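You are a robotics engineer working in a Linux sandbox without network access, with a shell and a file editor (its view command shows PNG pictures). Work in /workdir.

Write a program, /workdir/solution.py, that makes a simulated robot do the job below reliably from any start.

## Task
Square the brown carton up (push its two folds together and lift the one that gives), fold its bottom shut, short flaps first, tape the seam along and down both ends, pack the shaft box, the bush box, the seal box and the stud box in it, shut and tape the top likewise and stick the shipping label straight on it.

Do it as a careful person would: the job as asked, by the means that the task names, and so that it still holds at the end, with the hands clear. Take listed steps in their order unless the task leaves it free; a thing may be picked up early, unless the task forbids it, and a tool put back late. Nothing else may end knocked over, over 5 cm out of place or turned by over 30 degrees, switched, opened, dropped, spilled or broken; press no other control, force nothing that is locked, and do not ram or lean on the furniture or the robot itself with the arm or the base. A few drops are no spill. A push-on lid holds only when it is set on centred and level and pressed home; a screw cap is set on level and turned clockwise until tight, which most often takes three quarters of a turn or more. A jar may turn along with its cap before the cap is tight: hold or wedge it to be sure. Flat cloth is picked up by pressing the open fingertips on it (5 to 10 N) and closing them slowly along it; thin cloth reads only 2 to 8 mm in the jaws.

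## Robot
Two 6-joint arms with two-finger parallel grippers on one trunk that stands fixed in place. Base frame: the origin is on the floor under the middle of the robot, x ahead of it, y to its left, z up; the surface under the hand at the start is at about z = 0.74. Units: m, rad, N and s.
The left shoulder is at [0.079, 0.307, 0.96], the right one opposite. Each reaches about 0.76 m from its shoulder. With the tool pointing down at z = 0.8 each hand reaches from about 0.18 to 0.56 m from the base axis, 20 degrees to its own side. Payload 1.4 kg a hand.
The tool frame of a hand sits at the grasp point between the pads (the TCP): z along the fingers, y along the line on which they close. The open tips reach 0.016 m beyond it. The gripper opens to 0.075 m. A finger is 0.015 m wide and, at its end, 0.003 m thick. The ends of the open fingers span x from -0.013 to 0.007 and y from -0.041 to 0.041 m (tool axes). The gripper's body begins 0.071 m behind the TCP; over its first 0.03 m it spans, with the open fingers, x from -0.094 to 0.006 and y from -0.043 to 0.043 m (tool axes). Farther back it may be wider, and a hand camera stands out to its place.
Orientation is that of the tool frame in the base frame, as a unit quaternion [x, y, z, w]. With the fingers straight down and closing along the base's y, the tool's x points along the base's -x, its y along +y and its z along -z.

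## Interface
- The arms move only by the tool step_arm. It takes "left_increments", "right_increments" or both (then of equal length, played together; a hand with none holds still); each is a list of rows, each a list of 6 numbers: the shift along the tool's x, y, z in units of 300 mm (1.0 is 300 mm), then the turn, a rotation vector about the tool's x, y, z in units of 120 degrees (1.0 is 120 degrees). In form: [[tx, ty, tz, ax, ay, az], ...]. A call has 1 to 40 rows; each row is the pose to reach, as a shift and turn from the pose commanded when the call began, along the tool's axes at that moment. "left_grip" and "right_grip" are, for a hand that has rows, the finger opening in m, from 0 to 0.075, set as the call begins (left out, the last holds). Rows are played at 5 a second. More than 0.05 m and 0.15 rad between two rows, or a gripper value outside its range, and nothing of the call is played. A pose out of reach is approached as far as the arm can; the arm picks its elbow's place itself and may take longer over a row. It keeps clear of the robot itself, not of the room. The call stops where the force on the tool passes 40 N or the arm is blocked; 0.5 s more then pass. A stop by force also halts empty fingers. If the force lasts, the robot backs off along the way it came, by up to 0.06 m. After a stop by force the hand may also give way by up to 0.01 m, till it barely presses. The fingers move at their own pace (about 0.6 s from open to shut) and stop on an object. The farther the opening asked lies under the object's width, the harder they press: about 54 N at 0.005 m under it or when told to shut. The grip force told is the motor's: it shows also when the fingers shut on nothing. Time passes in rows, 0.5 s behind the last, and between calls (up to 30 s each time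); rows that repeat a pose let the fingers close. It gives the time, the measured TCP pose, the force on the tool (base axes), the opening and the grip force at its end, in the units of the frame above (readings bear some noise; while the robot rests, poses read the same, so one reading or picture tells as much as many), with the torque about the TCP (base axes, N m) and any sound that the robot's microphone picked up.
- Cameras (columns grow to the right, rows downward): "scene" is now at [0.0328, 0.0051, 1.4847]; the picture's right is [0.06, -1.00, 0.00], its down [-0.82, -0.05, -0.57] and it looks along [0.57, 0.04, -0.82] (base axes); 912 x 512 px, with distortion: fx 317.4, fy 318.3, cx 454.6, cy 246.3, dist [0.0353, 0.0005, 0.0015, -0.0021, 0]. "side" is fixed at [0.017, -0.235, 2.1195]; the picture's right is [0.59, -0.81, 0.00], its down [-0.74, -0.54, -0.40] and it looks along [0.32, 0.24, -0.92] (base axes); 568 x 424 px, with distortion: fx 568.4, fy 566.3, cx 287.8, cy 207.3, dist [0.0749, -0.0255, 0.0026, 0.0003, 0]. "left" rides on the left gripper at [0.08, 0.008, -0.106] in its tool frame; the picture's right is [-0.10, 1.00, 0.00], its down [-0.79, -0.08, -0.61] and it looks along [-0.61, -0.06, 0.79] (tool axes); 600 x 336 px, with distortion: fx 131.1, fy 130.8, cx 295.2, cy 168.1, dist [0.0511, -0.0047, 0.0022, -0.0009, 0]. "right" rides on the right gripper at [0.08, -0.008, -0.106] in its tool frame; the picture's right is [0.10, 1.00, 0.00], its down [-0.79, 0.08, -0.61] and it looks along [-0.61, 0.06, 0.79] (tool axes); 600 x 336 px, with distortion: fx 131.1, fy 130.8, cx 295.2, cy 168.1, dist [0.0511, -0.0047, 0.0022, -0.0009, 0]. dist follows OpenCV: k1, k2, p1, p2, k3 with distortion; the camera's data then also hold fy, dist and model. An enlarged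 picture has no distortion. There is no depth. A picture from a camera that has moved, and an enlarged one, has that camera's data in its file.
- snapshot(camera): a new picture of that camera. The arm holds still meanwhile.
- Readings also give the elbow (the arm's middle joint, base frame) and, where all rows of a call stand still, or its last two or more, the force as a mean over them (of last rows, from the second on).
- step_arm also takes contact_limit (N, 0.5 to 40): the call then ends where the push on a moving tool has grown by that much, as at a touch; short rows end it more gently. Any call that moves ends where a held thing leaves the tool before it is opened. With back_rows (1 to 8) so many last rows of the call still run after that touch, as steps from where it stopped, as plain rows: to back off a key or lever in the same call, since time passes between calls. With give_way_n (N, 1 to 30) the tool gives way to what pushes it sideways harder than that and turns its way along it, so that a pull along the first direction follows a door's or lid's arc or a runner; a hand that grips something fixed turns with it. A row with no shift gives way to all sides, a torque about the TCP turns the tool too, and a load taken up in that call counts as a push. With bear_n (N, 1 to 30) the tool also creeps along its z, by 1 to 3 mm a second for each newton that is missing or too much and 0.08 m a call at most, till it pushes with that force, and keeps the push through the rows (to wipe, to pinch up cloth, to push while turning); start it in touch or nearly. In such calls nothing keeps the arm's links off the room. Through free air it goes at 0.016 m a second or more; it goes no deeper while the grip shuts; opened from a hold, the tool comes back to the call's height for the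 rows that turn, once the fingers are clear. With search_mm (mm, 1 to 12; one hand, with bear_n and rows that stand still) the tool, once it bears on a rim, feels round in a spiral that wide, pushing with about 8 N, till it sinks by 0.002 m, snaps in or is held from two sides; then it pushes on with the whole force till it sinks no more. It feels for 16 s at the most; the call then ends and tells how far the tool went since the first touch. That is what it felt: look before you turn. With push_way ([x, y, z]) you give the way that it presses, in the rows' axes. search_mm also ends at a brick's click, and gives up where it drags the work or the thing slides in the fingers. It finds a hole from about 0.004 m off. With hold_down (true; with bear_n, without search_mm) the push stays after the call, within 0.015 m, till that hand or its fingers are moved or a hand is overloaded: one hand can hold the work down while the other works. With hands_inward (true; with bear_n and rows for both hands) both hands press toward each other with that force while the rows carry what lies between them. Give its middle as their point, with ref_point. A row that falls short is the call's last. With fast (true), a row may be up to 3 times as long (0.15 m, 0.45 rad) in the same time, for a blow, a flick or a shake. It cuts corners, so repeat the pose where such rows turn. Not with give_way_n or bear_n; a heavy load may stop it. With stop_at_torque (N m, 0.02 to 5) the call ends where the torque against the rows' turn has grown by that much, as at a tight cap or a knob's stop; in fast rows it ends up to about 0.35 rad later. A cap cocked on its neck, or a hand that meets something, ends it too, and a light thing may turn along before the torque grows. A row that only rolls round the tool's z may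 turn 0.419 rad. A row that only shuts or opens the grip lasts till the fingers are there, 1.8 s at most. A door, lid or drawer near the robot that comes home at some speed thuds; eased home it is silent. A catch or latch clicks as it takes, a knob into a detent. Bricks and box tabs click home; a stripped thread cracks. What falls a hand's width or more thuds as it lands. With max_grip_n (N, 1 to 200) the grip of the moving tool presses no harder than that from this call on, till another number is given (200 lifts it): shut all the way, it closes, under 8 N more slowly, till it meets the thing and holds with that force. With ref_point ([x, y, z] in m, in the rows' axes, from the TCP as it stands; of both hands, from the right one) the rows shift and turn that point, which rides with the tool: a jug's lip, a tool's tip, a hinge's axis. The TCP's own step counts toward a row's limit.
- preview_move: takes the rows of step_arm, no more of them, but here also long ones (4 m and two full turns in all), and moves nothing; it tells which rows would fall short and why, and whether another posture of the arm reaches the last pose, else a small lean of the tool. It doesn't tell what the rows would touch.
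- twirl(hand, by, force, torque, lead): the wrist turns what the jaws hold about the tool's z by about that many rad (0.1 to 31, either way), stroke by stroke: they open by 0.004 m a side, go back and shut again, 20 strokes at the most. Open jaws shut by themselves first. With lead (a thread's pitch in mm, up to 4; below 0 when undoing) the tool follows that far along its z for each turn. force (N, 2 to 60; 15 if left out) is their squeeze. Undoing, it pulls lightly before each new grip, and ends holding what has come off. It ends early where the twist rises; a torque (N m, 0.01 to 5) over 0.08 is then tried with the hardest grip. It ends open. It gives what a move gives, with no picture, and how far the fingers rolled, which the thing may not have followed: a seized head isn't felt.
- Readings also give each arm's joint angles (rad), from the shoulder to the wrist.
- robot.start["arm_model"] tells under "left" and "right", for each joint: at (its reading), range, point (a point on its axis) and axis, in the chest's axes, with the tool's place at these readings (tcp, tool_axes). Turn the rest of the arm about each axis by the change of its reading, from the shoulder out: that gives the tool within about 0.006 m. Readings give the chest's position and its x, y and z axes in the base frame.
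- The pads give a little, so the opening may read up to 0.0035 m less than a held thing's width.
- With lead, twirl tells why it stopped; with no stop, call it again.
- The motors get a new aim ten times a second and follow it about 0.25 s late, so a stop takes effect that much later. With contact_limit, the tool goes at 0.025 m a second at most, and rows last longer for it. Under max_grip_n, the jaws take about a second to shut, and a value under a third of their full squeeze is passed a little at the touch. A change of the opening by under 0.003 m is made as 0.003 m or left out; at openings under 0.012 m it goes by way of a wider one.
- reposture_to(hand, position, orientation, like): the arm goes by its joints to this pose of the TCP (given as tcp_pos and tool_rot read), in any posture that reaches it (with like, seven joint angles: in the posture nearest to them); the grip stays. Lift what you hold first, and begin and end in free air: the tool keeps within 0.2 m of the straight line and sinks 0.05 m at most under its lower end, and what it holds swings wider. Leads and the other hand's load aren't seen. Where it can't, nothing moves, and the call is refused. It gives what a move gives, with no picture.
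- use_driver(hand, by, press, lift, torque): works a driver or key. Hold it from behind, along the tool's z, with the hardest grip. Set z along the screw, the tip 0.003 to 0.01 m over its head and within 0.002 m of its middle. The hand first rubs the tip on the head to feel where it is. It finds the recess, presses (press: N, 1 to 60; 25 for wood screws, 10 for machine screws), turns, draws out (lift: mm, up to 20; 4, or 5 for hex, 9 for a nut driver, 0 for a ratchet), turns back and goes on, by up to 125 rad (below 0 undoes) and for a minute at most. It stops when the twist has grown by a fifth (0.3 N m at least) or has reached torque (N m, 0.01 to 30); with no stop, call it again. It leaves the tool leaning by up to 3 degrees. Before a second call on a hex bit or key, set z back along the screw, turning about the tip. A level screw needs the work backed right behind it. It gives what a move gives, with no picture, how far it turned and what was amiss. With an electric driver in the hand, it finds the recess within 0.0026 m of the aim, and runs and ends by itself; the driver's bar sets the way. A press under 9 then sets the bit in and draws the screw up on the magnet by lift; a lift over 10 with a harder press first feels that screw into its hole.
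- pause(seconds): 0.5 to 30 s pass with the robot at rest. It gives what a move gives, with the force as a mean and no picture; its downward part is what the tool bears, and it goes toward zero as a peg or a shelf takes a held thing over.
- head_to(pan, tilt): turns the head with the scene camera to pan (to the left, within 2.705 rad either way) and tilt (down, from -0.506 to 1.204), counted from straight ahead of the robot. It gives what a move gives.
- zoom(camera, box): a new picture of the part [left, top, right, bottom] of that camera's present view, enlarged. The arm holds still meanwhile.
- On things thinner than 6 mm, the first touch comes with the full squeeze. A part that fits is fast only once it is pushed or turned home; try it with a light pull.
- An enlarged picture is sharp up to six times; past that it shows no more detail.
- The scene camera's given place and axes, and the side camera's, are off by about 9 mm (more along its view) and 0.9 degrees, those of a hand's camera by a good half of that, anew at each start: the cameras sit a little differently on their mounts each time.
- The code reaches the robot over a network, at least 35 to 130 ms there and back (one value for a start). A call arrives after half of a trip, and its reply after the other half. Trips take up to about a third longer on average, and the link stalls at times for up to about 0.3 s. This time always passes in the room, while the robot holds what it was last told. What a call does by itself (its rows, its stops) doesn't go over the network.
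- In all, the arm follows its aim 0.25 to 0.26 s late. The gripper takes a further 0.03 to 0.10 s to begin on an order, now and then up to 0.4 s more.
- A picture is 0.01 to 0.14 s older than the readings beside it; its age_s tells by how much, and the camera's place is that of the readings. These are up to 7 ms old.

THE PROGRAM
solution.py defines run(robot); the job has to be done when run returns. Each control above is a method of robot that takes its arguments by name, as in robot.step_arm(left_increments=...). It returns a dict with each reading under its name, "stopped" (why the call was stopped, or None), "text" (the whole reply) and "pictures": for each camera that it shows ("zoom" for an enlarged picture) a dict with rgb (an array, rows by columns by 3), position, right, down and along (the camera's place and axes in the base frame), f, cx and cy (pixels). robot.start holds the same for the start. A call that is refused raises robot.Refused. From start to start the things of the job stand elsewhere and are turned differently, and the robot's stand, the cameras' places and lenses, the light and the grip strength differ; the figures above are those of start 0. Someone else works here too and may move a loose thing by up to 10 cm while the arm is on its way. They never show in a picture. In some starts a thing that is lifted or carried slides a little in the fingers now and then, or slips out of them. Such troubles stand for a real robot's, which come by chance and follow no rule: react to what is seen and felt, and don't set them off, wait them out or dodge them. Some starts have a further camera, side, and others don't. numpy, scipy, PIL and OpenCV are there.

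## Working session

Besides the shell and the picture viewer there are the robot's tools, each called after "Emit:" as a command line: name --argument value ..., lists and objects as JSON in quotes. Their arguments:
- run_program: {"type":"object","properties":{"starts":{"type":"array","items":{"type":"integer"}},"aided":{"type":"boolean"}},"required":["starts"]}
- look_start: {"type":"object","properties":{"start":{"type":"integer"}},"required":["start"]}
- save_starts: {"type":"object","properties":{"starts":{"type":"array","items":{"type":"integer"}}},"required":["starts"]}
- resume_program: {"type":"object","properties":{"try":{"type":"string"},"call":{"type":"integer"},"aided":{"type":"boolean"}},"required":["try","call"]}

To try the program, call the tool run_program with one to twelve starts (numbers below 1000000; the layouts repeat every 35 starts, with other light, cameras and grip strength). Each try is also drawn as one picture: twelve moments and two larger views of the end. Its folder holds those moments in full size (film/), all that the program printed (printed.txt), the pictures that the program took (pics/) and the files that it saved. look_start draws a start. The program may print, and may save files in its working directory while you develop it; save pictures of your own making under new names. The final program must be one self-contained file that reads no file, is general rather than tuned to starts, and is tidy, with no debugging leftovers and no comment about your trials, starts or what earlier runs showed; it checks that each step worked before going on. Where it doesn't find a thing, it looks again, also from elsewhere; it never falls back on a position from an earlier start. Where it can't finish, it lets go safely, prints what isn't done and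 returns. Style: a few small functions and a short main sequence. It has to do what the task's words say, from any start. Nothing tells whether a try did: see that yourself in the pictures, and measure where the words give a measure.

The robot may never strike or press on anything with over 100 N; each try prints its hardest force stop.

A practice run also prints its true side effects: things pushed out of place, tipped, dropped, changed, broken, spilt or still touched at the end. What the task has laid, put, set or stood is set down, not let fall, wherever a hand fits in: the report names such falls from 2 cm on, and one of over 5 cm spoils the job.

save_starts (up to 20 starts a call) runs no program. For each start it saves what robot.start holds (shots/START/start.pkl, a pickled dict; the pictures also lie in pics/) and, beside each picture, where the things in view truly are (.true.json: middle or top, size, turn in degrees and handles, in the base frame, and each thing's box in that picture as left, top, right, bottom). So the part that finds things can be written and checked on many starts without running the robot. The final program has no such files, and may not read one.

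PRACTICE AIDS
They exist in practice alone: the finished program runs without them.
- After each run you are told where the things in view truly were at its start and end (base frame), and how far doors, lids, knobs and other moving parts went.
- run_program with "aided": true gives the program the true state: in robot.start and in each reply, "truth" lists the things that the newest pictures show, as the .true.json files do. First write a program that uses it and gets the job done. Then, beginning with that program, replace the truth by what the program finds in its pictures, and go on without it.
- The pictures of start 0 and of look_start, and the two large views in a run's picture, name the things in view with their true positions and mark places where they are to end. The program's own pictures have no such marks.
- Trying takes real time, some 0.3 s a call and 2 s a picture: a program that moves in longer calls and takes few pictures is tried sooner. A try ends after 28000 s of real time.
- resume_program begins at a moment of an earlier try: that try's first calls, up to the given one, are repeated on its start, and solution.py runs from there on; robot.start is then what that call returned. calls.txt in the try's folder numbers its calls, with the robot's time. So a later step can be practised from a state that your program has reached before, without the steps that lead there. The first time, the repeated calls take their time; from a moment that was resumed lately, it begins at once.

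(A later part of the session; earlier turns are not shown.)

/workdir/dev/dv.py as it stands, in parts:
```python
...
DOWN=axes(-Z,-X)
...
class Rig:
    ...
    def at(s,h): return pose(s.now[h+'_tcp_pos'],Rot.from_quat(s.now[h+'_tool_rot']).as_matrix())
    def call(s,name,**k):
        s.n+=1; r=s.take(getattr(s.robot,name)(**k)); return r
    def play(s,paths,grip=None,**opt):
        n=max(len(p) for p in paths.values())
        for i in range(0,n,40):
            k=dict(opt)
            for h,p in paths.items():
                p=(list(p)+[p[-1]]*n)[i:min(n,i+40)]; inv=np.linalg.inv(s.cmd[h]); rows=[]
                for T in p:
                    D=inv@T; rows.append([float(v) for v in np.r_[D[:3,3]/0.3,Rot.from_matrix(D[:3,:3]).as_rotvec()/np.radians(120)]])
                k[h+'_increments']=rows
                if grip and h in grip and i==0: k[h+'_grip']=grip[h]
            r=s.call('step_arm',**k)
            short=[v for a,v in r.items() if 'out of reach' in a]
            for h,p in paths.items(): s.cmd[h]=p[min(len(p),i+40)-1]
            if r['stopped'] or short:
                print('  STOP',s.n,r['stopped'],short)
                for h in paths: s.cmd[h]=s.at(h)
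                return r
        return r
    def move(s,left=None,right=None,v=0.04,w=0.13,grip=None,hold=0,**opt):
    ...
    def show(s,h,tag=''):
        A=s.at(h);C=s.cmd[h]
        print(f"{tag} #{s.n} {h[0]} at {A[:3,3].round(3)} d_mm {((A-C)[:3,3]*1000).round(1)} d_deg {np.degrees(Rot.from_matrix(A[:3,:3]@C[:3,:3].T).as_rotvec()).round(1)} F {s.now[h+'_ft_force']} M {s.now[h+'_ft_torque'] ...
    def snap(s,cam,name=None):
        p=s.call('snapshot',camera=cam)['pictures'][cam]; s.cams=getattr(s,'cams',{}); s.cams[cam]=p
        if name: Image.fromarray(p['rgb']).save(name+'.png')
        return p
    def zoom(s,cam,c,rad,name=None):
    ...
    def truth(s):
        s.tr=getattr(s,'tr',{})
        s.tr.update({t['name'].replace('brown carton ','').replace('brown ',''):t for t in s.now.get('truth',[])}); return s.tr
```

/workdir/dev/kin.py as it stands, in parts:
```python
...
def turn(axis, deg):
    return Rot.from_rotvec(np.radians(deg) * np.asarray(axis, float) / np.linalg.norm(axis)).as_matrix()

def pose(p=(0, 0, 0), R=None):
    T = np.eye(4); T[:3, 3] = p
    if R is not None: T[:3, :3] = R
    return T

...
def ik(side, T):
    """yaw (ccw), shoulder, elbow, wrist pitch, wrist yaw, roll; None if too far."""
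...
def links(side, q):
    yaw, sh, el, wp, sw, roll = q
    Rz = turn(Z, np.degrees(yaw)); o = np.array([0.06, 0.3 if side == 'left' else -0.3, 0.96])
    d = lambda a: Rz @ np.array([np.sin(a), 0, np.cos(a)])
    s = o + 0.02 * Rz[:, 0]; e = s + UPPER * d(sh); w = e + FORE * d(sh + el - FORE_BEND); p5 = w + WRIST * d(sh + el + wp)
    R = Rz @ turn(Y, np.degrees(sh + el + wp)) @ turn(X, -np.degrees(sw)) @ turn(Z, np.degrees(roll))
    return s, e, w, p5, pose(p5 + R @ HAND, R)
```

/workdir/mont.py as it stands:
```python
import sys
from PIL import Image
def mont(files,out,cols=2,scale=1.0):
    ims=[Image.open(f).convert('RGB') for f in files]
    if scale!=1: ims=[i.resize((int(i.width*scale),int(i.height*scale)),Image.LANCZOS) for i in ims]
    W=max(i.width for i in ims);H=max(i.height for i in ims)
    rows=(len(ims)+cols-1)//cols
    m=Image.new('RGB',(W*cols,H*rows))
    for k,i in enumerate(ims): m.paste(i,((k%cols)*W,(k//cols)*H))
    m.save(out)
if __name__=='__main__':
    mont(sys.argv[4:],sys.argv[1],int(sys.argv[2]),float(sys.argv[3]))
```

View /workdir/v/a.png

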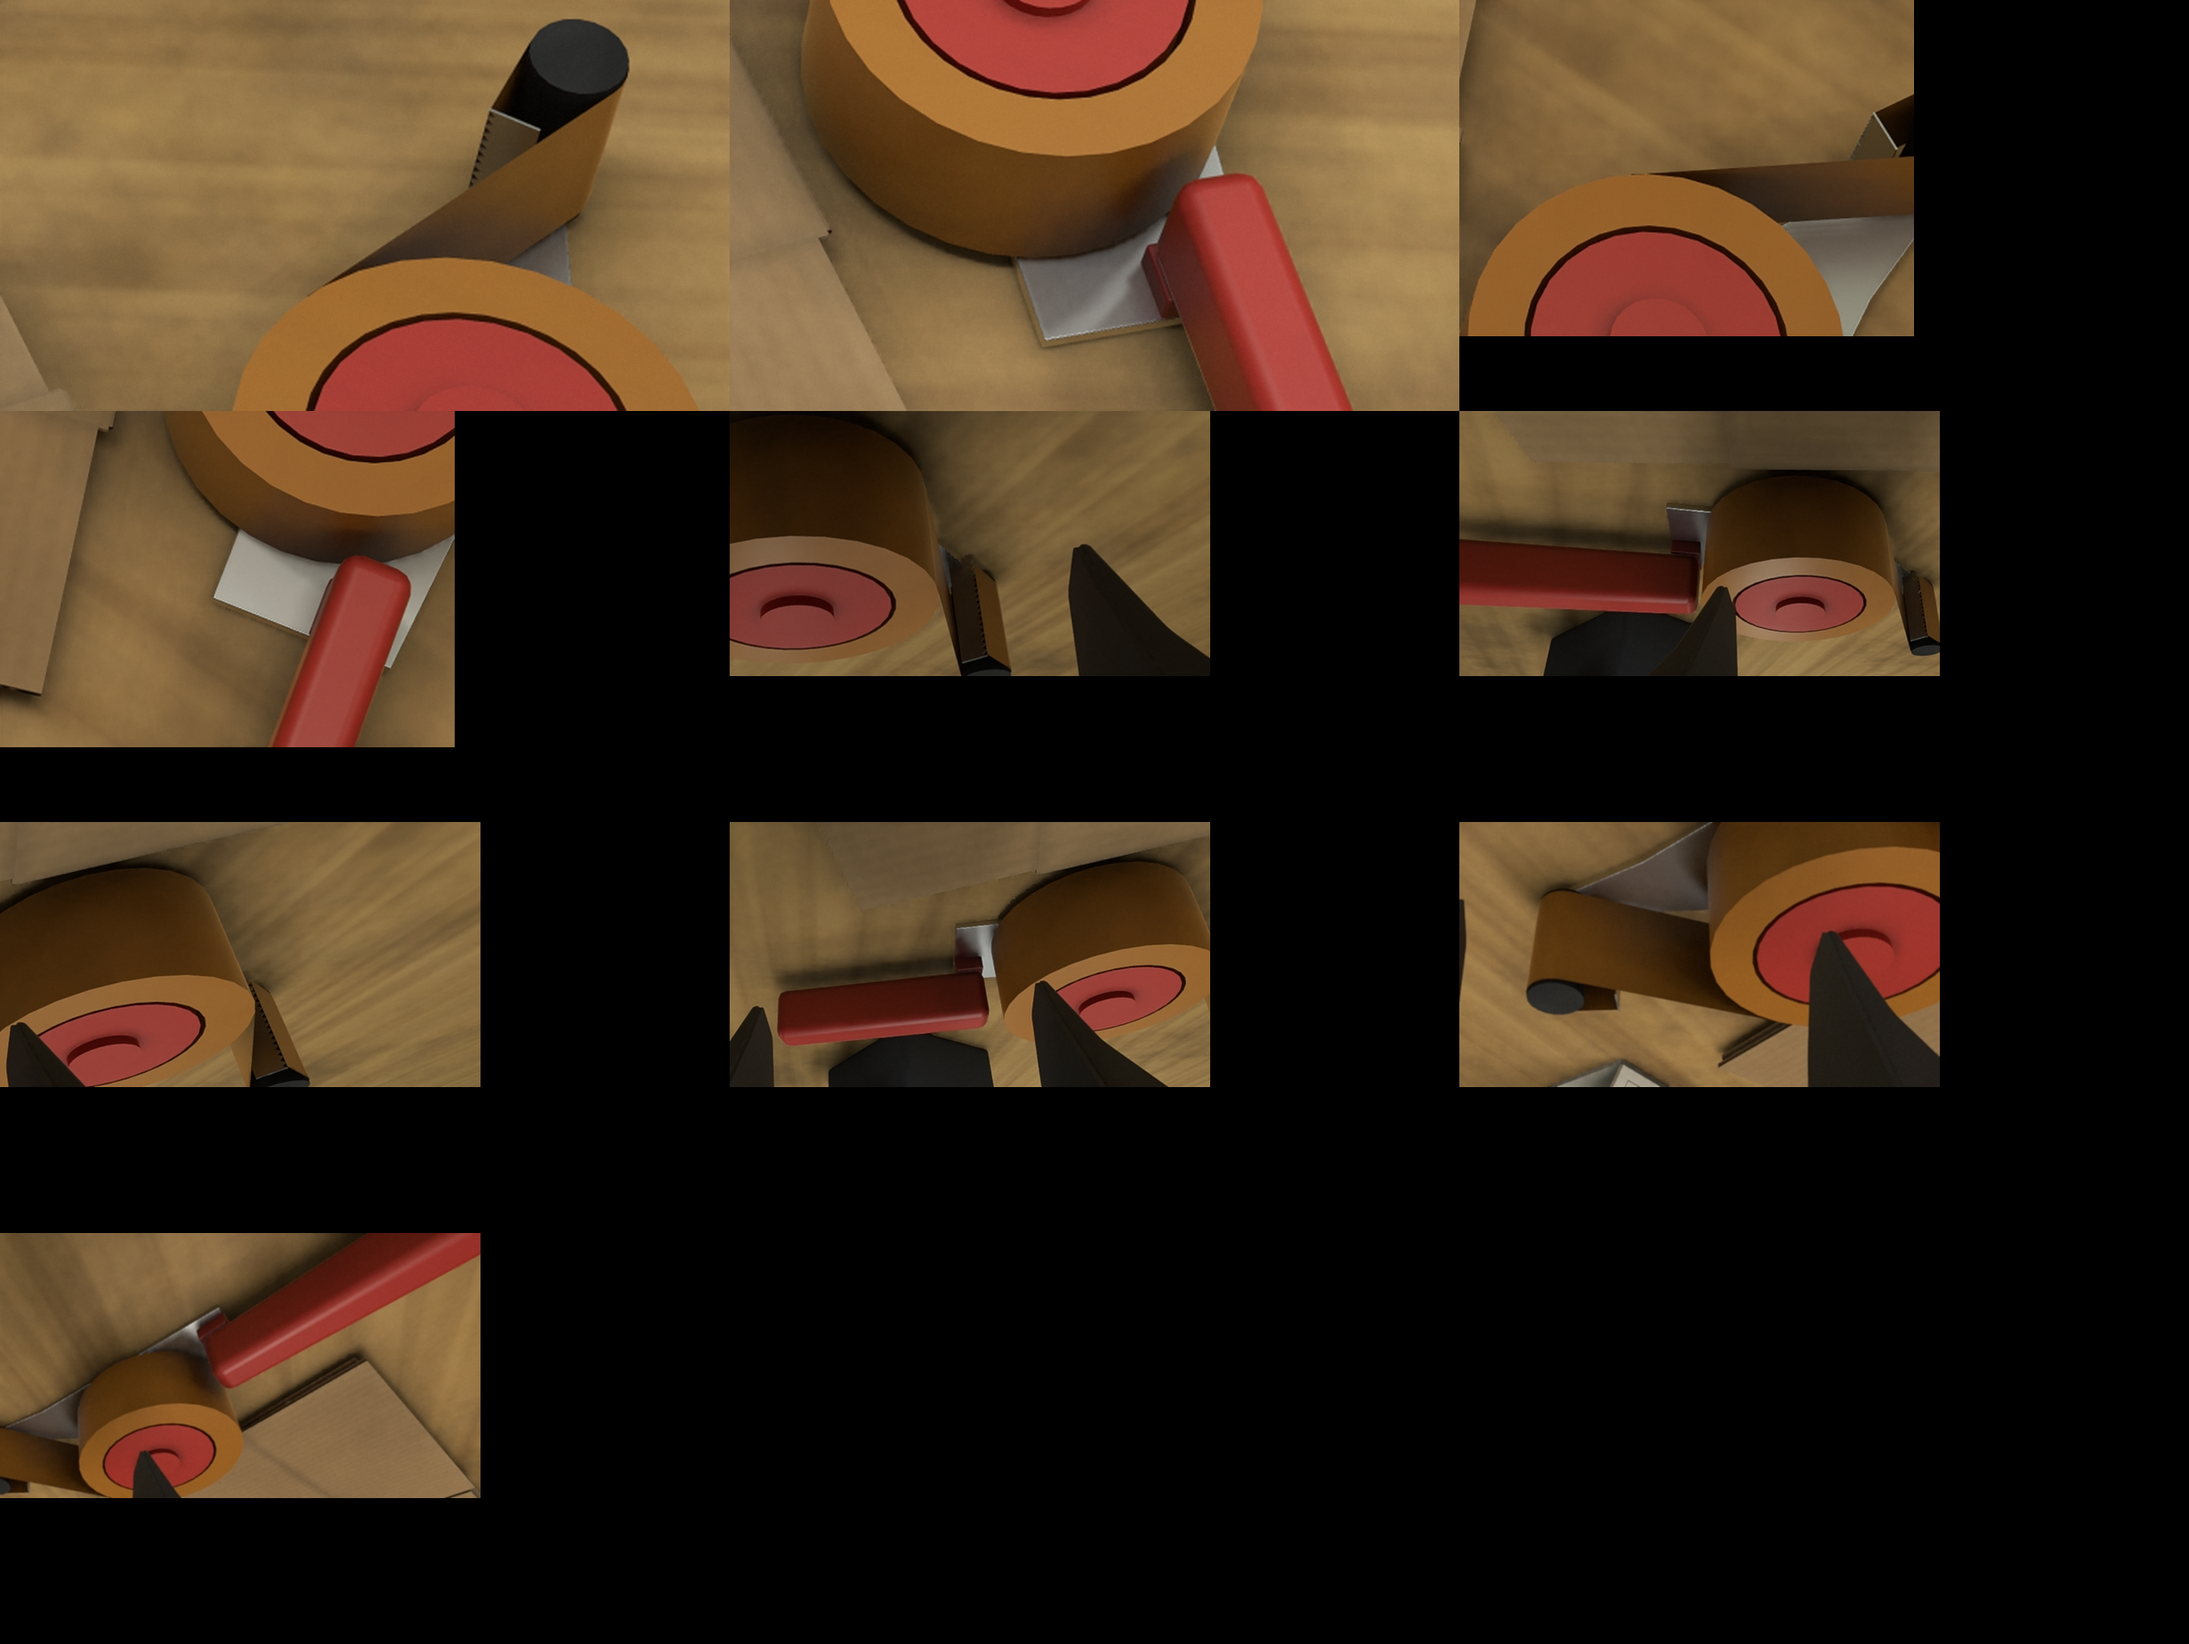

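View /workdir/v/b.png

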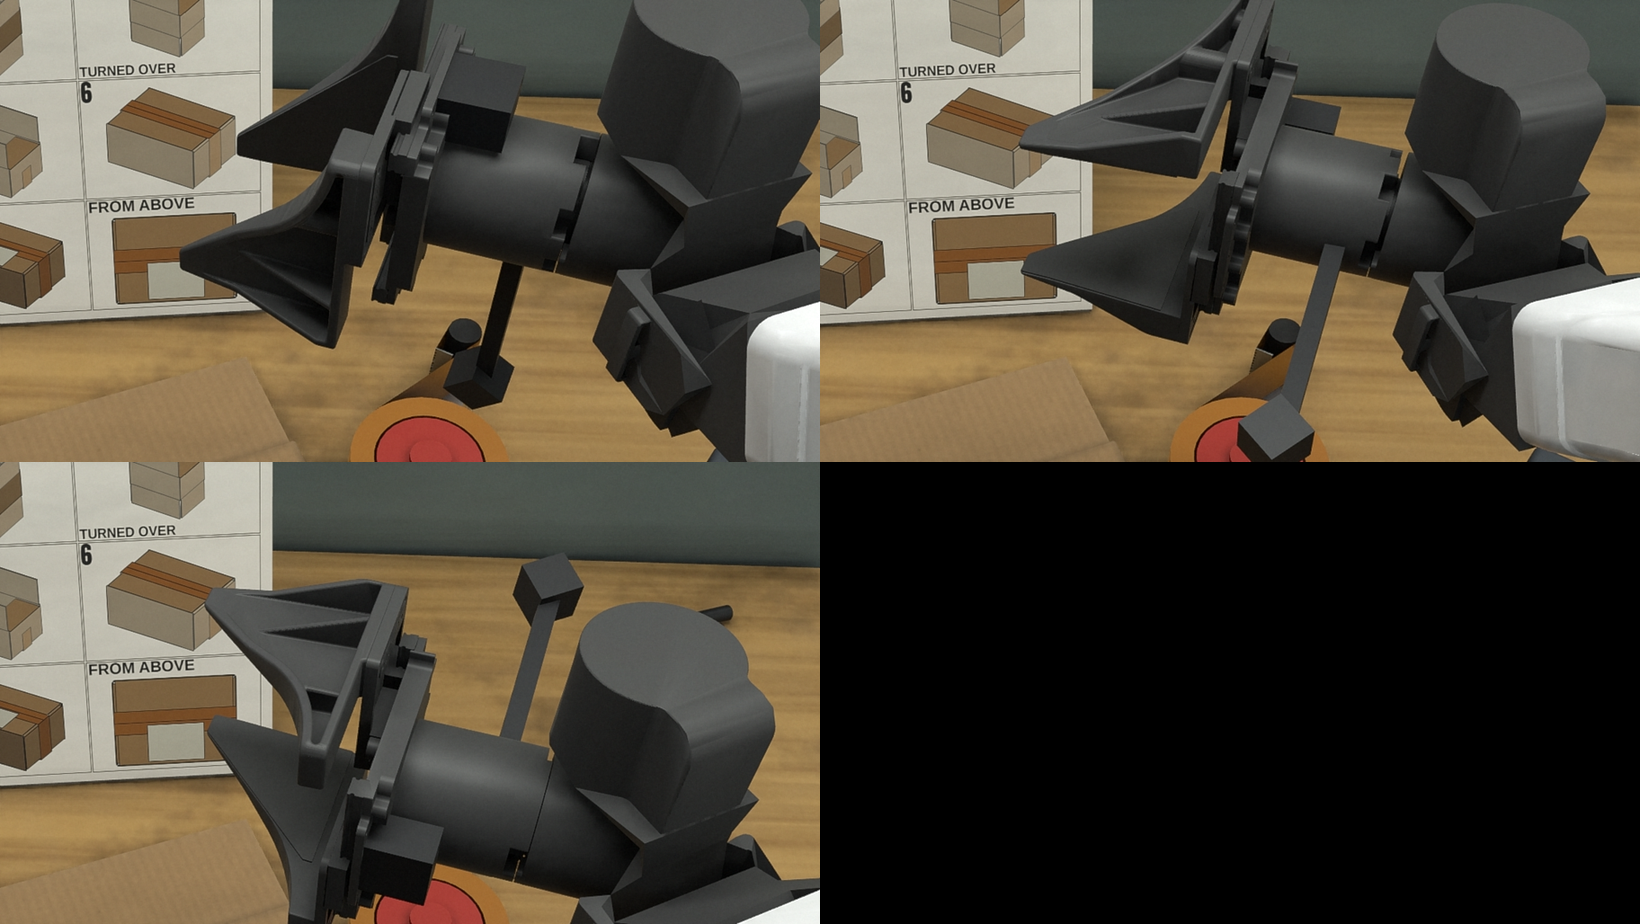

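```bash
cd /workdir/dev; cat >> dv.py <<'E'
def state(g,tag=''):
    t=g.truth(); now={x['name'] for x in g.now.get('truth',[])}
    s=' '.join(f"{''.join(w[0] for w in k.split())}={v['now']:.0f}" for k,v in sorted(t.items()) if 'now' in v and v['name'] in now)
    c=t.get('carton',{}); print('   ',tag,s,'| root',c.get('centre'),c.get('yaw'),c.get('tilt'), '' if c.get('name') in now else '(old)')
def save(g,name): pickle.dump((g.cmd,getattr(g,'mem',{})),open(name+'.pk','wb')); print('SAVE',name,g.n)
def load(robot,path):
    cmd,mem=pickle.load(open('/workdir/runs/'+path+'.pk','rb')); g=Rig(robot,cmd); g.mem=mem; return g
def tip(p,R,d=0.016): return pose(np.asarray(p,float)-d*R[:,2],R)
E
cat > ../solution.py <<'E'
import sys; sys.path.insert(0,'/workdir/dev')
from dv import *
def run(robot):
    g=Rig(robot); c=np.array([0.46,0.095,0.74])
    RL=turn(X,-30)@DOWN; RR=turn(X,30)@DOWN
    L=c+[0,0.135,0]; Rr=c+[0,-0.305,0]
    g.move(left=tip(L+0.12*Z,RL),right=tip(Rr+0.12*Z,RR),grip={'left':0,'right':0})
    g.snap('scene'); state(g)
    g.move(left=tip(L+0.02*Z,RL),right=tip(Rr+0.02*Z,RR))
    for h,p,R in (('left',L,RL),('right',Rr,RR)):
        for z in (0.01,0.005,0,-0.005):
            g.move(**{h:tip(p+z*Z,R)},v=0.005); g.show(h,f'z{z}')
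        g.move(**{h:tip(p+0.002*Z,R)})
    g.zoom('scene',L,0.05,'a0'); g.zoom('scene',Rr,0.05,'a1'); save(g,'s0')
    for d in (0.01,0.02,0.03,0.04,0.05):
        g.move(left=tip(L+0.002*Z-0.01*Y,RL),right=tip(Rr+0.002*Z+d*Y,RR),v=0.005); g.show('left'); g.show('right',f'd{d}'); state(g)
    g.zoom('scene',c-0.08*Y,0.15,'a2')
    hinge=c-0.12*Y+0.02*Y
    for a in (5,10,20,30,45,60,75,90):
        p=hinge+0.165*np.array([0,-np.cos(np.radians(a)),np.sin(np.radians(a))])
        g.move(right=tip(p,RR),v=0.008); g.show('right',f'a{a}'); state(g)
        if a in (10,30,90): g.zoom('scene',c-0.08*Y,0.18,f'b{a}')
    save(g,'s1')
    g.move(right=tip(p-0.08*Y+0.05*Z,RR)); state(g); g.call('pause',seconds=3); state(g); g.zoom('scene',c-0.08*Y,0.18,'c')
E
```

```text
(no output)
```

Emit:
run_program --starts '[2]' --aided true

```text
start 2: the program ran to its end; ended at 38 s after 35 calls; force stops 0; side effects: none; picture: runs/005_start2/film.png
truly, at the start (base frame, m): shaft box middle [0.681, 0.296, 0.765], turned 139.0 degrees; brown carton inside top [0.415, 0.095, 0.828], turned -90.0 degrees; bush box middle [0.307, 0.292, 0.757], turned 116.0 degrees; seal box middle [0.398, 0.308, 0.753], turned 94.0 degrees; stud box middle [0.508, 0.398, 0.754], turned -13.0 degrees; shipping label middle [0.415, -0.46, 0.815], turned -90.0 degrees; brown carton back bottom flap middle [0.366, -0.075, 0.752], turned to 0.0 degrees (shut 90.0, open 0.0); brown carton front bottom flap middle [0.366, 0.095, 0.742], turned to 0.0 degrees (shut 90.0, open 0.0); brown carton left bottom flap middle [0.37, 0.13, 0.749], turned to 0.0 degrees (shut 90.0, open 0.0); brown carton back wall middle [0.46, -0.075, 0.752], turned to 178.0 degrees (shut 90.0,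 open 0.0); brown carton left wall middle [0.46, 0.13, 0.749], turned to 2.0 degrees (shut 90.0, open 0.0); brown carton back top flap middle [0.554, -0.075, 0.752], turned to 0.0 degrees (shut 90.0, open 0.0); brown carton left top flap middle [0.55, 0.13, 0.749], turned to 0.0 degrees (shut 90.0, open 0.0); brown carton front top flap middle [0.554, 0.095, 0.742], turned to 0.0 degrees (shut 90.0, open 0.0); red tape gun middle [0.479, -0.301, 0.769], turned 2.0 degrees
truly, at the end (base frame, m): brown carton middle [0.461, 0.097, 0.742], turned -90.0 degrees; shaft box middle [0.681, 0.296, 0.765], turned 139.0 degrees; brown carton inside top [0.416, 0.097, 0.828], turned -90.0 degrees; bush box middle [0.307, 0.292, 0.757], turned 116.0 degrees; seal box middle [0.398, 0.308, 0.753], turned 94.0 degrees; stud box middle [0.508, 0.398, 0.754], turned -13.0 degrees; shipping label middle [0.415, -0.46, 0.815], turned -90.0 degrees; brown carton left wall middle [0.461, 0.132, 0.749], turned to 2.0 degrees (shut 90.0, open 0.0); brown carton left bottom flap middle [0.371, 0.132, 0.749], turned to 0.0 degrees (shut 90.0, open 0.0); brown carton left top flap middle [0.551, 0.131, 0.749], turned to 0.0 degrees (shut 90.0, open 0.0); brown carton front bottom flap middle [0.367, 0.097, 0.742], turned to 0.0 degrees (shut 90.0, open 0.0); brown carton front top flap middle [0.555, 0.096, 0.742], turned to 0.0 degrees (shut 90.0, open 0.0); brown carton back wall middle [0.459, -0.073, 0.752], turned to 178.0 degrees (shut 90.0, open 0.0); brown carton back top flap middle [0.553, -0.074, 0.752], turned to 0.0 degrees (shut 90.0, open 0.0); brown carton back bottom flap middle [0.366, -0.073, 0.752], turned to 0.0 degrees (shut 90.0, open 0.0); red tape gun middle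 [0.478, -0.302, 0.769], turned 1.0 degrees
truly, parts that move: brown carton back bottom flap turns from 90 (shut) to 0 (open) degrees: 0 at the start, 0 to 0 on the way, 0 at the end; brown carton front bottom flap turns from 90 (shut) to 0 (open) degrees: 0 at the start, 0 to 0 on the way, 0 at the end; brown carton left bottom flap turns from 90 (shut) to 0 (open) degrees: 0 at the start, 0 to 0 on the way, 0 at the end; brown carton back wall turns from 90 (shut) to 0 (open) degrees: 178 at the start, 178 to 178 on the way, 178 at the end; brown carton left wall turns from 90 (shut) to 0 (open) degrees: 2 at the start, 2 to 2 on the way, 2 at the end; brown carton back top flap turns from 90 (shut) to 0 (open) degrees: 0 at the start, 0 to 0 on the way, 0 at the end; brown carton left top flap turns from 90 (shut) to 0 (open) degrees: 0 at the start, 0 to 0 on the way, 0 at the end; brown carton front top flap turns from 90 (shut) to 0 (open) degrees: 0 at the start, 0 to 0 on the way, 0 at the end
7  4.2] d_deg [ 0.5 -0.1  0.1] F [1.5, 0.6, 1.6] M [0.02, 0.02, 0.01] o 0.0 g 42.2
     bbf=0 btf=0 bw=178 fbf=0 ftf=0 lbf=0 ltf=0 lw=2 | root None None None (old)
 #20 l at [0.46  0.232 0.758] d_mm [-0.1  4.1  1.7] d_deg [-0.   0.1  0.2] F [1.5, 1.7, 1.6] M [0.07, 0.05, 0.02] o 0.0 g 42.9
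d0.05 #20 r at [ 0.462 -0.171  0.76 ] d_mm [ 2.  -2.6  4.4] d_deg [ 0.5 -0.1 -0.3] F [4.0, -0.9, 0.8] M [0.03, 0.04, 0.05] o 0.0 g 42.5
     bbf=0 btf=0 bw=178 fbf=0 ftf=0 lbf=0 ltf=0 lw=2 | root None None None (old)
a5 #22 r at [ 0.46  -0.175  0.766] d_mm [ 0.2  2.8 -2.3] d_deg [0.4 0.1 0.1] F [0.5, 0.9, -0.5] M [0.01, -0.06, -0.02] o 0.0 g 42.6
     bbf=0 btf=0 bw=178 fbf=0 ftf=0 lbf=0 ltf=0 lw=2 | root [0.461, 0.097, 0.742] -90.0 0 
a10 #23 r at [ 0.458 -0.174  0.779] d_mm [-1.5  1.1 -3.3] d_deg [0.4 0.4 0.1] F [0.5, 0.5, -1.0] M [0.04, 0.0, -0.01] o 0.0 g 42.3
     bbf=0 btf=0 bw=178 fbf=0 ftf=0 lbf=0 ltf=0 lw=2 | root [0.461, 0.097, 0.742] -90.0 0 
a20 #25 r at [ 0.459 -0.168  0.807] d_mm [-1.1 -0.2 -3.4] d_deg [0.4 0.2 0.1] F [1.3, -0.7, -0.6] M [0.03, -0.02, 0.07] o 0.0 g 43.0
     bbf=0 btf=0 bw=178 fbf=0 ftf=0 lbf=0 ltf=0 lw=2 | root [0.461, 0.097, 0.742] -90.0 0 
a30 #26 r at [ 0.46  -0.156  0.833] d_mm [-0.4 -0.2 -3.1] d_deg [0.5 0.3 0.1] F [1.5, -0.4, -0.6] M [0.07, -0.06, 0.06] o 0.0 g 42.4
     bbf=0 btf=0 bw=178 fbf=0 ftf=0 lbf=0 ltf=0 lw=2 | root [0.461, 0.097, 0.742] -90.0 0 
a45 #28 r at [ 0.459 -0.131  0.867] d_mm [-0.8 -1.3 -3.7] d_deg [0.4 0.4 0.1] F [-1.3, -0.1, -0.8] M [0.07, -0.02, 0.02] o 0.0 g 42.4
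     bbf=0 btf=0 bw=178 fbf=0 ftf=0 lbf=0 ltf=0 lw=2 | root [0.461, 0.097, 0.742] -90.0 0 
a60 #29 r at [ 0.458 -0.096  0.891] d_mm [-1.5 -0.6 -5.4] d_deg [0.2 0.4 0.1] F [-6.4, -1.7, -1.7] M [0.06, -0.08, 0.07] o 0.0 g 42.2
     bbf=0 btf=0 bw=178 fbf=0 ftf=0 lbf=0 ltf=0 lw=2 | root [0.461, 0.097, 0.742] -90.0 0 
a75 #30 r at [ 0.46  -0.057  0.914] d_mm [-0.1 -1.4  1.3] d_deg [ 0.3 -0.3  0.1] F [-8.1, -2.0, -2.6] M [0.08, -0.07, 0.07] o 0.0 g 42.2
     bbf=0 btf=0 bw=178 fbf=0 ftf=0 lbf=0 ltf=0 lw=2 | root [0.461, 0.097, 0.742] -90.0 0 
a90 #31 r at [ 0.46  -0.014  0.921] d_mm [ 0.2 -1.3  2.5] d_deg [ 0.4 -0.3  0.1] F [-5.0, -1.9, -1.7] M [0.03, -0.04, 0.03] o 0.0 g 42.2
     bbf=0 btf=0 bw=178 fbf=0 ftf=0 lbf=0 ltf=0 lw=2 | root [0.461, 0.097, 0.742] -90.0 0 
SAVE s1 32
     bbf=0 btf=0 bw=178 fbf=0 ftf=0 lbf=0 ltf=0 lw=2 | root [0.461, 0.097, 0.742] -90.0 0 
     bbf=0 btf=0 bw=178 fbf=0 ftf=0 lbf=0 ltf=0 lw=2 | root [0.461, 0.097, 0.742] -90.0 0
```

```bash
cd /workdir/runs/005_start2; grep -v bbf printed.txt | head -18; python3 ../../mont.py ../../v/a.png 2 0.7 a0.png a1.png a2.png b10.png
```

```text
z0.01 #4 l at [0.458 0.237 0.765] d_mm [-1.9 -0.6  1.2] d_deg [-0.  -0.  -0.1] F [-1.5, 0.7, -0.4] M [0.03, 0.01, 0.0] o 0.0 g 42.2
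z0.005 #5 l at [0.458 0.238 0.76 ] d_mm [-2.1 -0.4  1. ] d_deg [-0.   0.3  0.1] F [-1.7, -1.0, 0.2] M [0.0, 0.06, -0.01] o 0.0 g 42.5
z0 #6 l at [0.459 0.238 0.757] d_mm [-0.8 -0.4  3.1] d_deg [-0. -0.  0.] F [-6.3, -0.4, 3.9] M [0.08, -0.04, 0.02] o 0.0 g 42.0
z-0.005 #7 l at [0.459 0.237 0.757] d_mm [-0.7 -0.9  8. ] d_deg [-0.1 -0.   0. ] F [-3.3, -0.6, 3.2] M [0.09, -0.06, -0.03] o 0.0 g 42.2
z0.01 #9 r at [ 0.463 -0.215  0.776] d_mm [ 3.1  3.4 11.9] d_deg [ 1.2 -0.3  0.2] F [-0.9, 0.8, 5.1] M [-0.16, -0.11, 0.03] o 0.0 g 42.7
z0.005 #10 r at [ 0.463 -0.214  0.775] d_mm [ 3.3  3.8 16.3] d_deg [ 1.4 -0.4  0.1] F [-0.9, 0.2, 6.4] M [-0.2, -0.19, -0.02] o 0.0 g 42.7
z0 #11 r at [ 0.464 -0.214  0.774] d_mm [ 3.7  4.2 20.6] d_deg [ 1.7 -0.5  0.1] F [-4.2, 0.5, 6.9] M [-0.19, -0.26, 0.0] o 0.0 g 42.6
z-0.005 #12 r at [ 0.464 -0.212  0.774] d_mm [ 4.3  5.9 24.6] d_deg [ 2.3 -0.7  0. ] F [-3.5, 1.1, 8.4] M [-0.22, -0.37, 0.01] o 0.0 g 42.8
SAVE s0 15
 #16 l at [0.46  0.233 0.758] d_mm [0.3 4.9 2. ] d_deg [-0.   0.1  0.3] F [1.9, 2.2, 1.0] M [0.04, -0.05, -0.01] o 0.0 g 42.2
d0.01 #16 r at [ 0.466 -0.204  0.771] d_mm [ 5.5  4.4 15.3] d_deg [ 1.9 -0.8  0.2] F [-2.0, 0.3, 4.5] M [-0.08, -0.06, 0.08] o 0.0 g 42.0
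 #17 l at [0.46  0.233 0.758] d_mm [0.2 4.9 1.9] d_deg [-0.   0.2  0.3] F [0.6, 2.3, 1.1] M [-0.01, 0.02, 0.01] o 0.0 g 42.3
d0.02 #17 r at [ 0.466 -0.197  0.767] d_mm [ 6.2  1.4 11.3] d_deg [ 1.5 -1.1  0.1] F [1.8, -0.1, 2.6] M [-0.03, -0.15, 0.01] o 0.0 g 42.2
 #18 l at [0.46  0.233 0.758] d_mm [0.2 4.8 1.9] d_deg [-0.   0.2  0.3] F [1.9, 0.8, 1.1] M [-0.02, 0.07, 0.01] o 0.0 g 42.2
d0.03 #18 r at [ 0.465 -0.187  0.762] d_mm [4.6 0.9 6.1] d_deg [ 0.9 -0.9  0.1] F [-1.1, -0.8, 2.3] M [-0.09, -0.2, 0.01] o 0.0 g 41.8
 #19 l at [0.46  0.233 0.758] d_mm [0.2 4.8 1.9] d_deg [-0.   0.2  0.3] F [2.1, 1.3, 1.6] M [0.01, 0.01, -0.04] o 0.0 g 42.4
d0.04 #19 r at [ 0.462 -0.179  0.76 ] d_mm [ 1.9 -0.7  4.2] d_deg [ 0.5 -0.1  0.1] F [1.5, 0.6, 1.6] M [0.02, 0.02, 0.01] o 0.0 g 42.2
 #20 l at [0.46  0.232 0.758] d_mm [-0.1  4.1  1.7] d_deg [-0.   0.1  0.2] F [1.5, 1.7, 1.6] M [0.07, 0.05, 0.02] o 0.0 g 42.9
```

View /workdir/v/a.png

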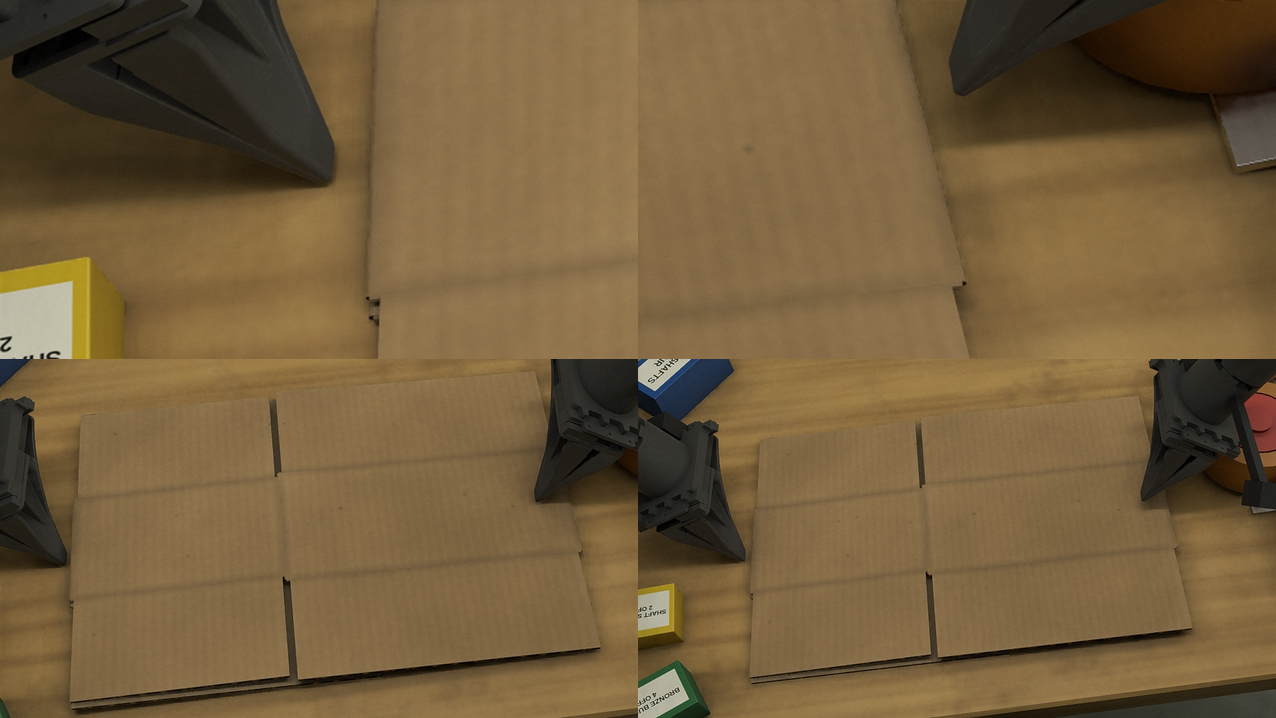

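```bash
cd /workdir/dev; cat >> dv.py <<'E'
def sh(g,h):
    A=g.at(h);C=g.cmd[h]; f=lambda v,n=0:','.join(f'{x:.{n}f}' for x in v)
    return f"{h[0].upper()}({f(A[:3,3]*1000)}) d({f((A-C)[:3,3]*1000)}) r({f(np.degrees(Rot.from_matrix(A[:3,:3]@C[:3,:3].T).as_rotvec()))}) F({f(g.now[h+'_ft_force'])}) o{g.now[h+'_opening']*1000:.0f}"
def line(g,tag='',hands='lr'):
    t=g.truth(); now={x['name'] for x in g.now.get('truth',[])}
    s=' '.join(f"{''.join(w[0] for w in k.split())}{v['now']:.0f}" for k,v in sorted(t.items()) if 'now' in v and v['name'] in now and v['now']!=0)
    c=t.get('carton',{}); 
    print(tag,f'#{g.n}',*[sh(g,h) for h in ('left','right') if h[0] in hands],'|',s,*([c['centre'],c['yaw'],c['tilt']] if c.get('name') in now else []))
E
cat > ../solution.py <<'E'
import sys; sys.path.insert(0,'/workdir/dev')
from dv import *
def run(robot):
    g=Rig(robot); c=np.array([0.357,0.168,0.74])
    RL=turn(X,-30)@DOWN; RR=turn(X,30)@DOWN
    L=c+[0,0.135,0]; Rr=c+[0,-0.305,0]
    g.move(left=tip(L+0.12*Z,RL),right=tip(Rr+0.12*Z,RR),grip={'left':0,'right':0})
    g.snap('scene')
    g.move(left=tip(L+0.02*Z,RL),right=tip(Rr+0.02*Z,RR))
    g.move(left=tip(L,RL),right=tip(Rr,RR),v=0.005); line(g,'down')
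    save(g,'s0')
    for d in (0.01,0.02,0.03,0.04,0.05):
        g.move(left=tip(L-d*Y,RL),right=tip(Rr+d*Y,RR),v=0.005); line(g,f'd{d}')
    g.zoom('scene',c-0.08*Y,0.15,'a2')
    hinge=c-0.12*Y+0.03*Y
    for a in (5,10,20,30,45,60,75,90):
        p=hinge+0.165*np.array([0,-np.cos(np.radians(a)),np.sin(np.radians(a))])
        g.move(right=tip(p,RR),v=0.008); line(g,f'a{a}')
        if a in (10,30,90): g.zoom('scene',c-0.08*Y,0.18,f'b{a}')
    save(g,'s1')
    g.move(right=tip(p-0.08*Y+0.05*Z,RR)); line(g); g.call('pause',seconds=3); line(g); g.zoom('scene',c-0.08*Y,0.18,'c')
E
```

```text
(no output)
```

Emit:
run_program --starts '[31]' --aided true

```text
start 31: the program ran to its end; ended at 28 s after 24 calls; force stops 0; side effects: spares carton right is still touched; spares carton left is still touched; picture: runs/006_start31/film.png
truly, at the start (base frame, m): brown carton middle [0.357, 0.168, 0.742], turned -90.0 degrees; shaft box middle [0.648, 0.315, 0.765], turned 13.0 degrees; brown carton inside top [0.313, 0.167, 0.828], turned -90.0 degrees; bush box middle [0.5, 0.406, 0.757], turned 10.0 degrees; seal box middle [0.57, 0.203, 0.753], turned 54.0 degrees; stud box middle [0.367, 0.39, 0.754], turned -4.0 degrees; shipping label middle [0.3, -0.462, 0.815], turned -118.0 degrees; brown carton back bottom flap middle [0.265, -0.003, 0.752], turned to 0.0 degrees (shut 90.0, open 0.0); brown carton back wall middle [0.359, -0.002, 0.752], turned to 178.0 degrees (shut 90.0, open 0.0); brown carton left bottom flap middle [0.267, 0.202, 0.749], turned to 0.0 degrees (shut 90.0, open 0.0); brown carton left wall middle [0.357, 0.203, 0.749], turned to 2.0 degrees (shut 90.0, open 0.0); brown carton back top flap middle [0.452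, -0.001, 0.752], turned to 0.0 degrees (shut 90.0, open 0.0); brown carton front bottom flap middle [0.264, 0.167, 0.742], turned to 0.0 degrees (shut 90.0, open 0.0); brown carton left top flap middle [0.447, 0.204, 0.749], turned to 0.0 degrees (shut 90.0, open 0.0); brown carton front top flap middle [0.451, 0.168, 0.742], turned to 0.0 degrees (shut 90.0, open 0.0); red tape gun middle [0.48, -0.273, 0.769], turned 5.0 degrees
truly, at the end (base frame, m): brown carton middle [0.351, 0.181, 0.802], turned -93.0 degrees; shaft box middle [0.648, 0.315, 0.765], turned 13.0 degrees; brown carton inside top [0.309, 0.227, 0.877], turned -93.0 degrees; bush box middle [0.5, 0.406, 0.757], turned 10.0 degrees; seal box middle [0.57, 0.203, 0.753], turned 54.0 degrees; stud box middle [0.367, 0.39, 0.754], turned -4.0 degrees; shipping label middle [0.3, -0.462, 0.815], turned -118.0 degrees; brown carton left wall middle [0.353, 0.215, 0.79], turned to 2.0 degrees (shut 90.0, open 0.0); brown carton right wall middle [0.343, 0.005, 0.907], turned to 2.0 degrees (shut 90.0, open 0.0); brown carton left top flap middle [0.443, 0.211, 0.79], turned to 0.0 degrees (shut 90.0, open 0.0); brown carton left bottom flap middle [0.263, 0.219, 0.79], turned to 0.0 degrees (shut 90.0, open 0.0); brown carton back wall middle [0.345, 0.039, 0.895], turned to 178.0 degrees (shut 90.0, open 0.0); brown carton right bottom flap middle [0.253, 0.009, 0.906], turned to -0.0 degrees (shut 90.0, open 0.0); brown carton front top flap middle [0.445, 0.177, 0.802], turned to 0.0 degrees (shut 90.0, open 0.0); brown carton front bottom flap middle [0.258, 0.186, 0.802], turned to -0.0 degrees (shut 90.0, open 0.0); brown carton back bottom flap middle [0.251, 0.043, 0.895], turned to 0.0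 degrees (shut 90.0, open 0.0)
truly, parts that move: brown carton back bottom flap turns from 90 (shut) to 0 (open) degrees: 0 at the start, 0 to 0 on the way, 0 at the end; brown carton back wall turns from 90 (shut) to 0 (open) degrees: 178 at the start, 178 to 178 on the way, 178 at the end; brown carton left bottom flap turns from 90 (shut) to 0 (open) degrees: 0 at the start, 0 to 0 on the way, 0 at the end; brown carton left wall turns from 90 (shut) to 0 (open) degrees: 2 at the start, 2 to 2 on the way, 2 at the end; brown carton back top flap turns from 90 (shut) to 0 (open) degrees: 0 at the start, 0 to 0 on the way, 0 at the end; brown carton front bottom flap turns from 90 (shut) to 0 (open) degrees: 0 at the start, 0 to 0 on the way, -0 at the end; brown carton left top flap turns from 90 (shut) to 0 (open) degrees: 0 at the start, 0 to 0 on the way, 0 at the end; brown carton front top flap turns from 90 (shut) to 0 (open) degrees: 0 at the start, 0 to 0 on the way, 0 at the end
down #4 L(356,311,756) d(-1,-0,2) r(0,0,0) F(-4,-1,3) o0 R(359,-145,755) d(2,-0,2) r(-0,-0,-0) F(0,1,0) o0 | bw178 lw2 [0.357, 0.168, 0.742] -90.0 0
SAVE s0 4
d0.01 #5 L(355,302,753) d(-2,1,-0) r(0,1,0) F(1,0,-1) o0 R(357,-137,755) d(-0,-2,1) r(-0,0,-0) F(-1,-0,1) o0 | bw178 lw2 [0.357, 0.168, 0.742] -90.0 0
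d0.02 #6 L(355,294,753) d(-2,3,-1) r(0,1,0) F(2,2,-0) o0 R(356,-127,755) d(-1,-2,1) r(-0,0,-0) F(2,-1,-1) o0 | bw178 lw2 [0.357, 0.166, 0.742] -89.0 0
d0.03 #7 L(355,293,753) d(-2,12,-1) r(2,0,0) F(-4,4,5) o0 R(356,-126,755) d(-1,-11,1) r(-1,1,-1) F(-2,-6,5) o0 | bw178 lw2 [0.357, 0.166, 0.742] -89.0 0
d0.04 #8 L(357,292,753) d(-0,21,-1) r(4,0,0) F(1,8,4) o0 R(356,-124,755) d(-1,-19,2) r(-3,1,-1) F(-1,-9,4) o0 | bw178 lw2 [0.357, 0.166, 0.742] -89.0 0
d0.05 #9 L(357,292,753) d(0,30,-1) r(6,0,0) F(0,12,7) o0 R(356,-123,755) d(-1,-28,1) r(-4,1,-1) F(1,-14,9) o0 | bw178 lw2 [0.357, 0.167, 0.742] -89.0 0
a5 #11 L(357,292,753) d(0,30,-1) r(6,0,0) F(-0,12,8) o0 R(357,-123,757) d(-0,-29,-11) r(-6,0,-1) F(6,-8,-2) o0 | bw178 lw2 [0.357, 0.167, 0.742] -89.0 0
a10 #12 L(357,292,753) d(0,30,-1) r(6,0,0) F(1,11,5) o0 R(351,-123,766) d(-6,-30,-16) r(-7,1,-1) F(1,-7,-2) o0 | bw178 lw2 [0.356, 0.167, 0.744] -90.0 1
a20 #14 L(357,292,753) d(0,30,-1) r(6,0,0) F(0,12,6) o0 R(352,-121,793) d(-5,-36,-18) r(-8,1,-1) F(0,-10,-2) o0 | bw178 lw2 [0.356, 0.167, 0.752] -90.0 5
a30 #15 L(357,292,753) d(0,30,-1) r(6,0,0) F(-0,11,5) o0 R(350,-117,816) d(-7,-44,-20) r(-10,2,-1) F(-1,-12,-2) o0 | bw178 lw2 [0.355, 0.168, 0.759] -90.0 8
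a45 #17 L(357,292,753) d(0,31,-1) r(6,0,0) F(1,11,5) o0 R(349,-109,846) d(-8,-62,-25) r(-14,2,-2) F(0,-16,1) o0 | bw178 lw2 [0.355, 0.169, 0.768] -91.0 12
a60 #18 L(357,292,753) d(0,31,-1) r(6,0,0) F(-0,11,5) o0 R(345,-99,871) d(-12,-87,-26) r(-20,3,-2) F(-5,-22,4) o0 | bw178 lw2 [0.353, 0.171, 0.775] -91.0 16
a75 #19 L(357,292,753) d(0,31,-1) r(6,0,0) F(0,12,5) o0 R(343,-89,891) d(-14,-117,-22) r(-26,4,-1) F(-4,-26,7) o0 | bw178 lw2 [0.353, 0.173, 0.781] -92.0 19
a90 #20 L(357,292,753) d(0,31,-1) r(6,0,-0) F(0,11,6) o0 R(343,-82,899) d(-14,-152,-20) r(-34,4,-2) F(-2,-31,8) o0 | bw178 lw2 [0.353, 0.174, 0.784] -92.0 20
SAVE s1 21
 #22 L(357,292,753) d(0,31,-1) r(6,0,-0) F(-0,12,8) o0 R(337,-64,961) d(-20,-54,-8) r(-13,5,-1) F(3,-10,9) o0 | bw178 lw2 rw2 [0.351, 0.181, 0.802] -93.0 30
 #23 L(357,292,753) d(0,31,-1) r(6,0,-0) F(0,12,6) o0 R(338,-64,961) d(-19,-54,-8) r(-13,5,-2) F(2,-12,8) o0 | bw178 lw2 rw2 [0.351, 0.181, 0.802] -93.0 30
```

```bash
cd /workdir/dev; cat >> kin.py <<'E'

STIFF = np.array([80., 80, 80, 10, 10, 10])
def jacobian(side, q, point=None):
    T = links(side, q)[-1]; J = np.zeros((6, 6)); point = T[:3, 3] if point is None else point
    for i in range(6):
        D = links(side, q + 1e-5 * np.eye(6)[i])[-1] @ np.linalg.inv(T)
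        J[:3, i] = (D[:3, :3] @ point + D[:3, 3] - point) / 1e-5
        J[3:, i] = Rot.from_matrix(D[:3, :3]).as_rotvec() / 1e-5
    return J

def loaded(side, T, force, point=None):
    """Command under which the hand stands at T while it pushes with force at point."""
    q = ik(side, T)
    return links(side, q + jacobian(side, q, point)[:3].T @ np.asarray(force, float) / STIFF)[-1]
E
python3 - <<'E'
import re
s=open('dv.py').read()
s=s.replace("""            if r['stopped'] or short:
                print(""","""            if not (r['stopped'] or short): s.log.append(({h:s.cmd[h] for h in s.cmd},{a:b for a,b in r.items() if a not in('text','pictures')})); pickle.dump(s.log,open('log.pk','wb'))
            if r['stopped'] or short:
                print(""")
open('dv.py','w').write(s)
E
cat > ../solution.py <<'E'
import sys; sys.path.insert(0,'/workdir/dev')
from dv import *
def run(robot):
    g=Rig(robot); c=np.array([0.357,0.168,0.74])
    RL=turn(X,-20)@DOWN; RR=turn(X,5)@DOWN
    L=c+[0,0.135,0]; Rr=c+[0,-0.305,0]
    g.move(left=tip(L+0.12*Z,RL),right=tip(Rr+0.12*Z,RR),grip={'left':0,'right':0})
    g.snap('scene')
    g.move(left=tip(L+0.02*Z,RL),right=tip(Rr+0.02*Z,RR))
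    g.move(left=tip(L,RL),right=tip(Rr,RR),v=0.005); line(g,'down')
    save(g,'s0')
    L=L-0.012*Y; Rr=Rr+0.012*Y
    for f in (3,10,17,24,30,35):
        g.move(left=loaded('left',tip(L,RL),-f*Y-2*Z,L),right=loaded('right',tip(Rr,RR),f*Y,Rr),v=0.01); line(g,f'f{f}')
        if g.truth()['left wall']['now']>4: break
    g.zoom('scene',Rr,0.06,'a2')
    for z in (0.01,0.02,0.04):
        g.move(right=loaded('right',tip(Rr+z*Z,RR),f*Y+1*Z,Rr+z*Z),v=0.005); line(g,f'z{z}')
        if g.truth()['left wall']['now']>4: break
    g.zoom('scene',c-0.08*Y,0.18,'c')
E
```

```text
(no output)
```

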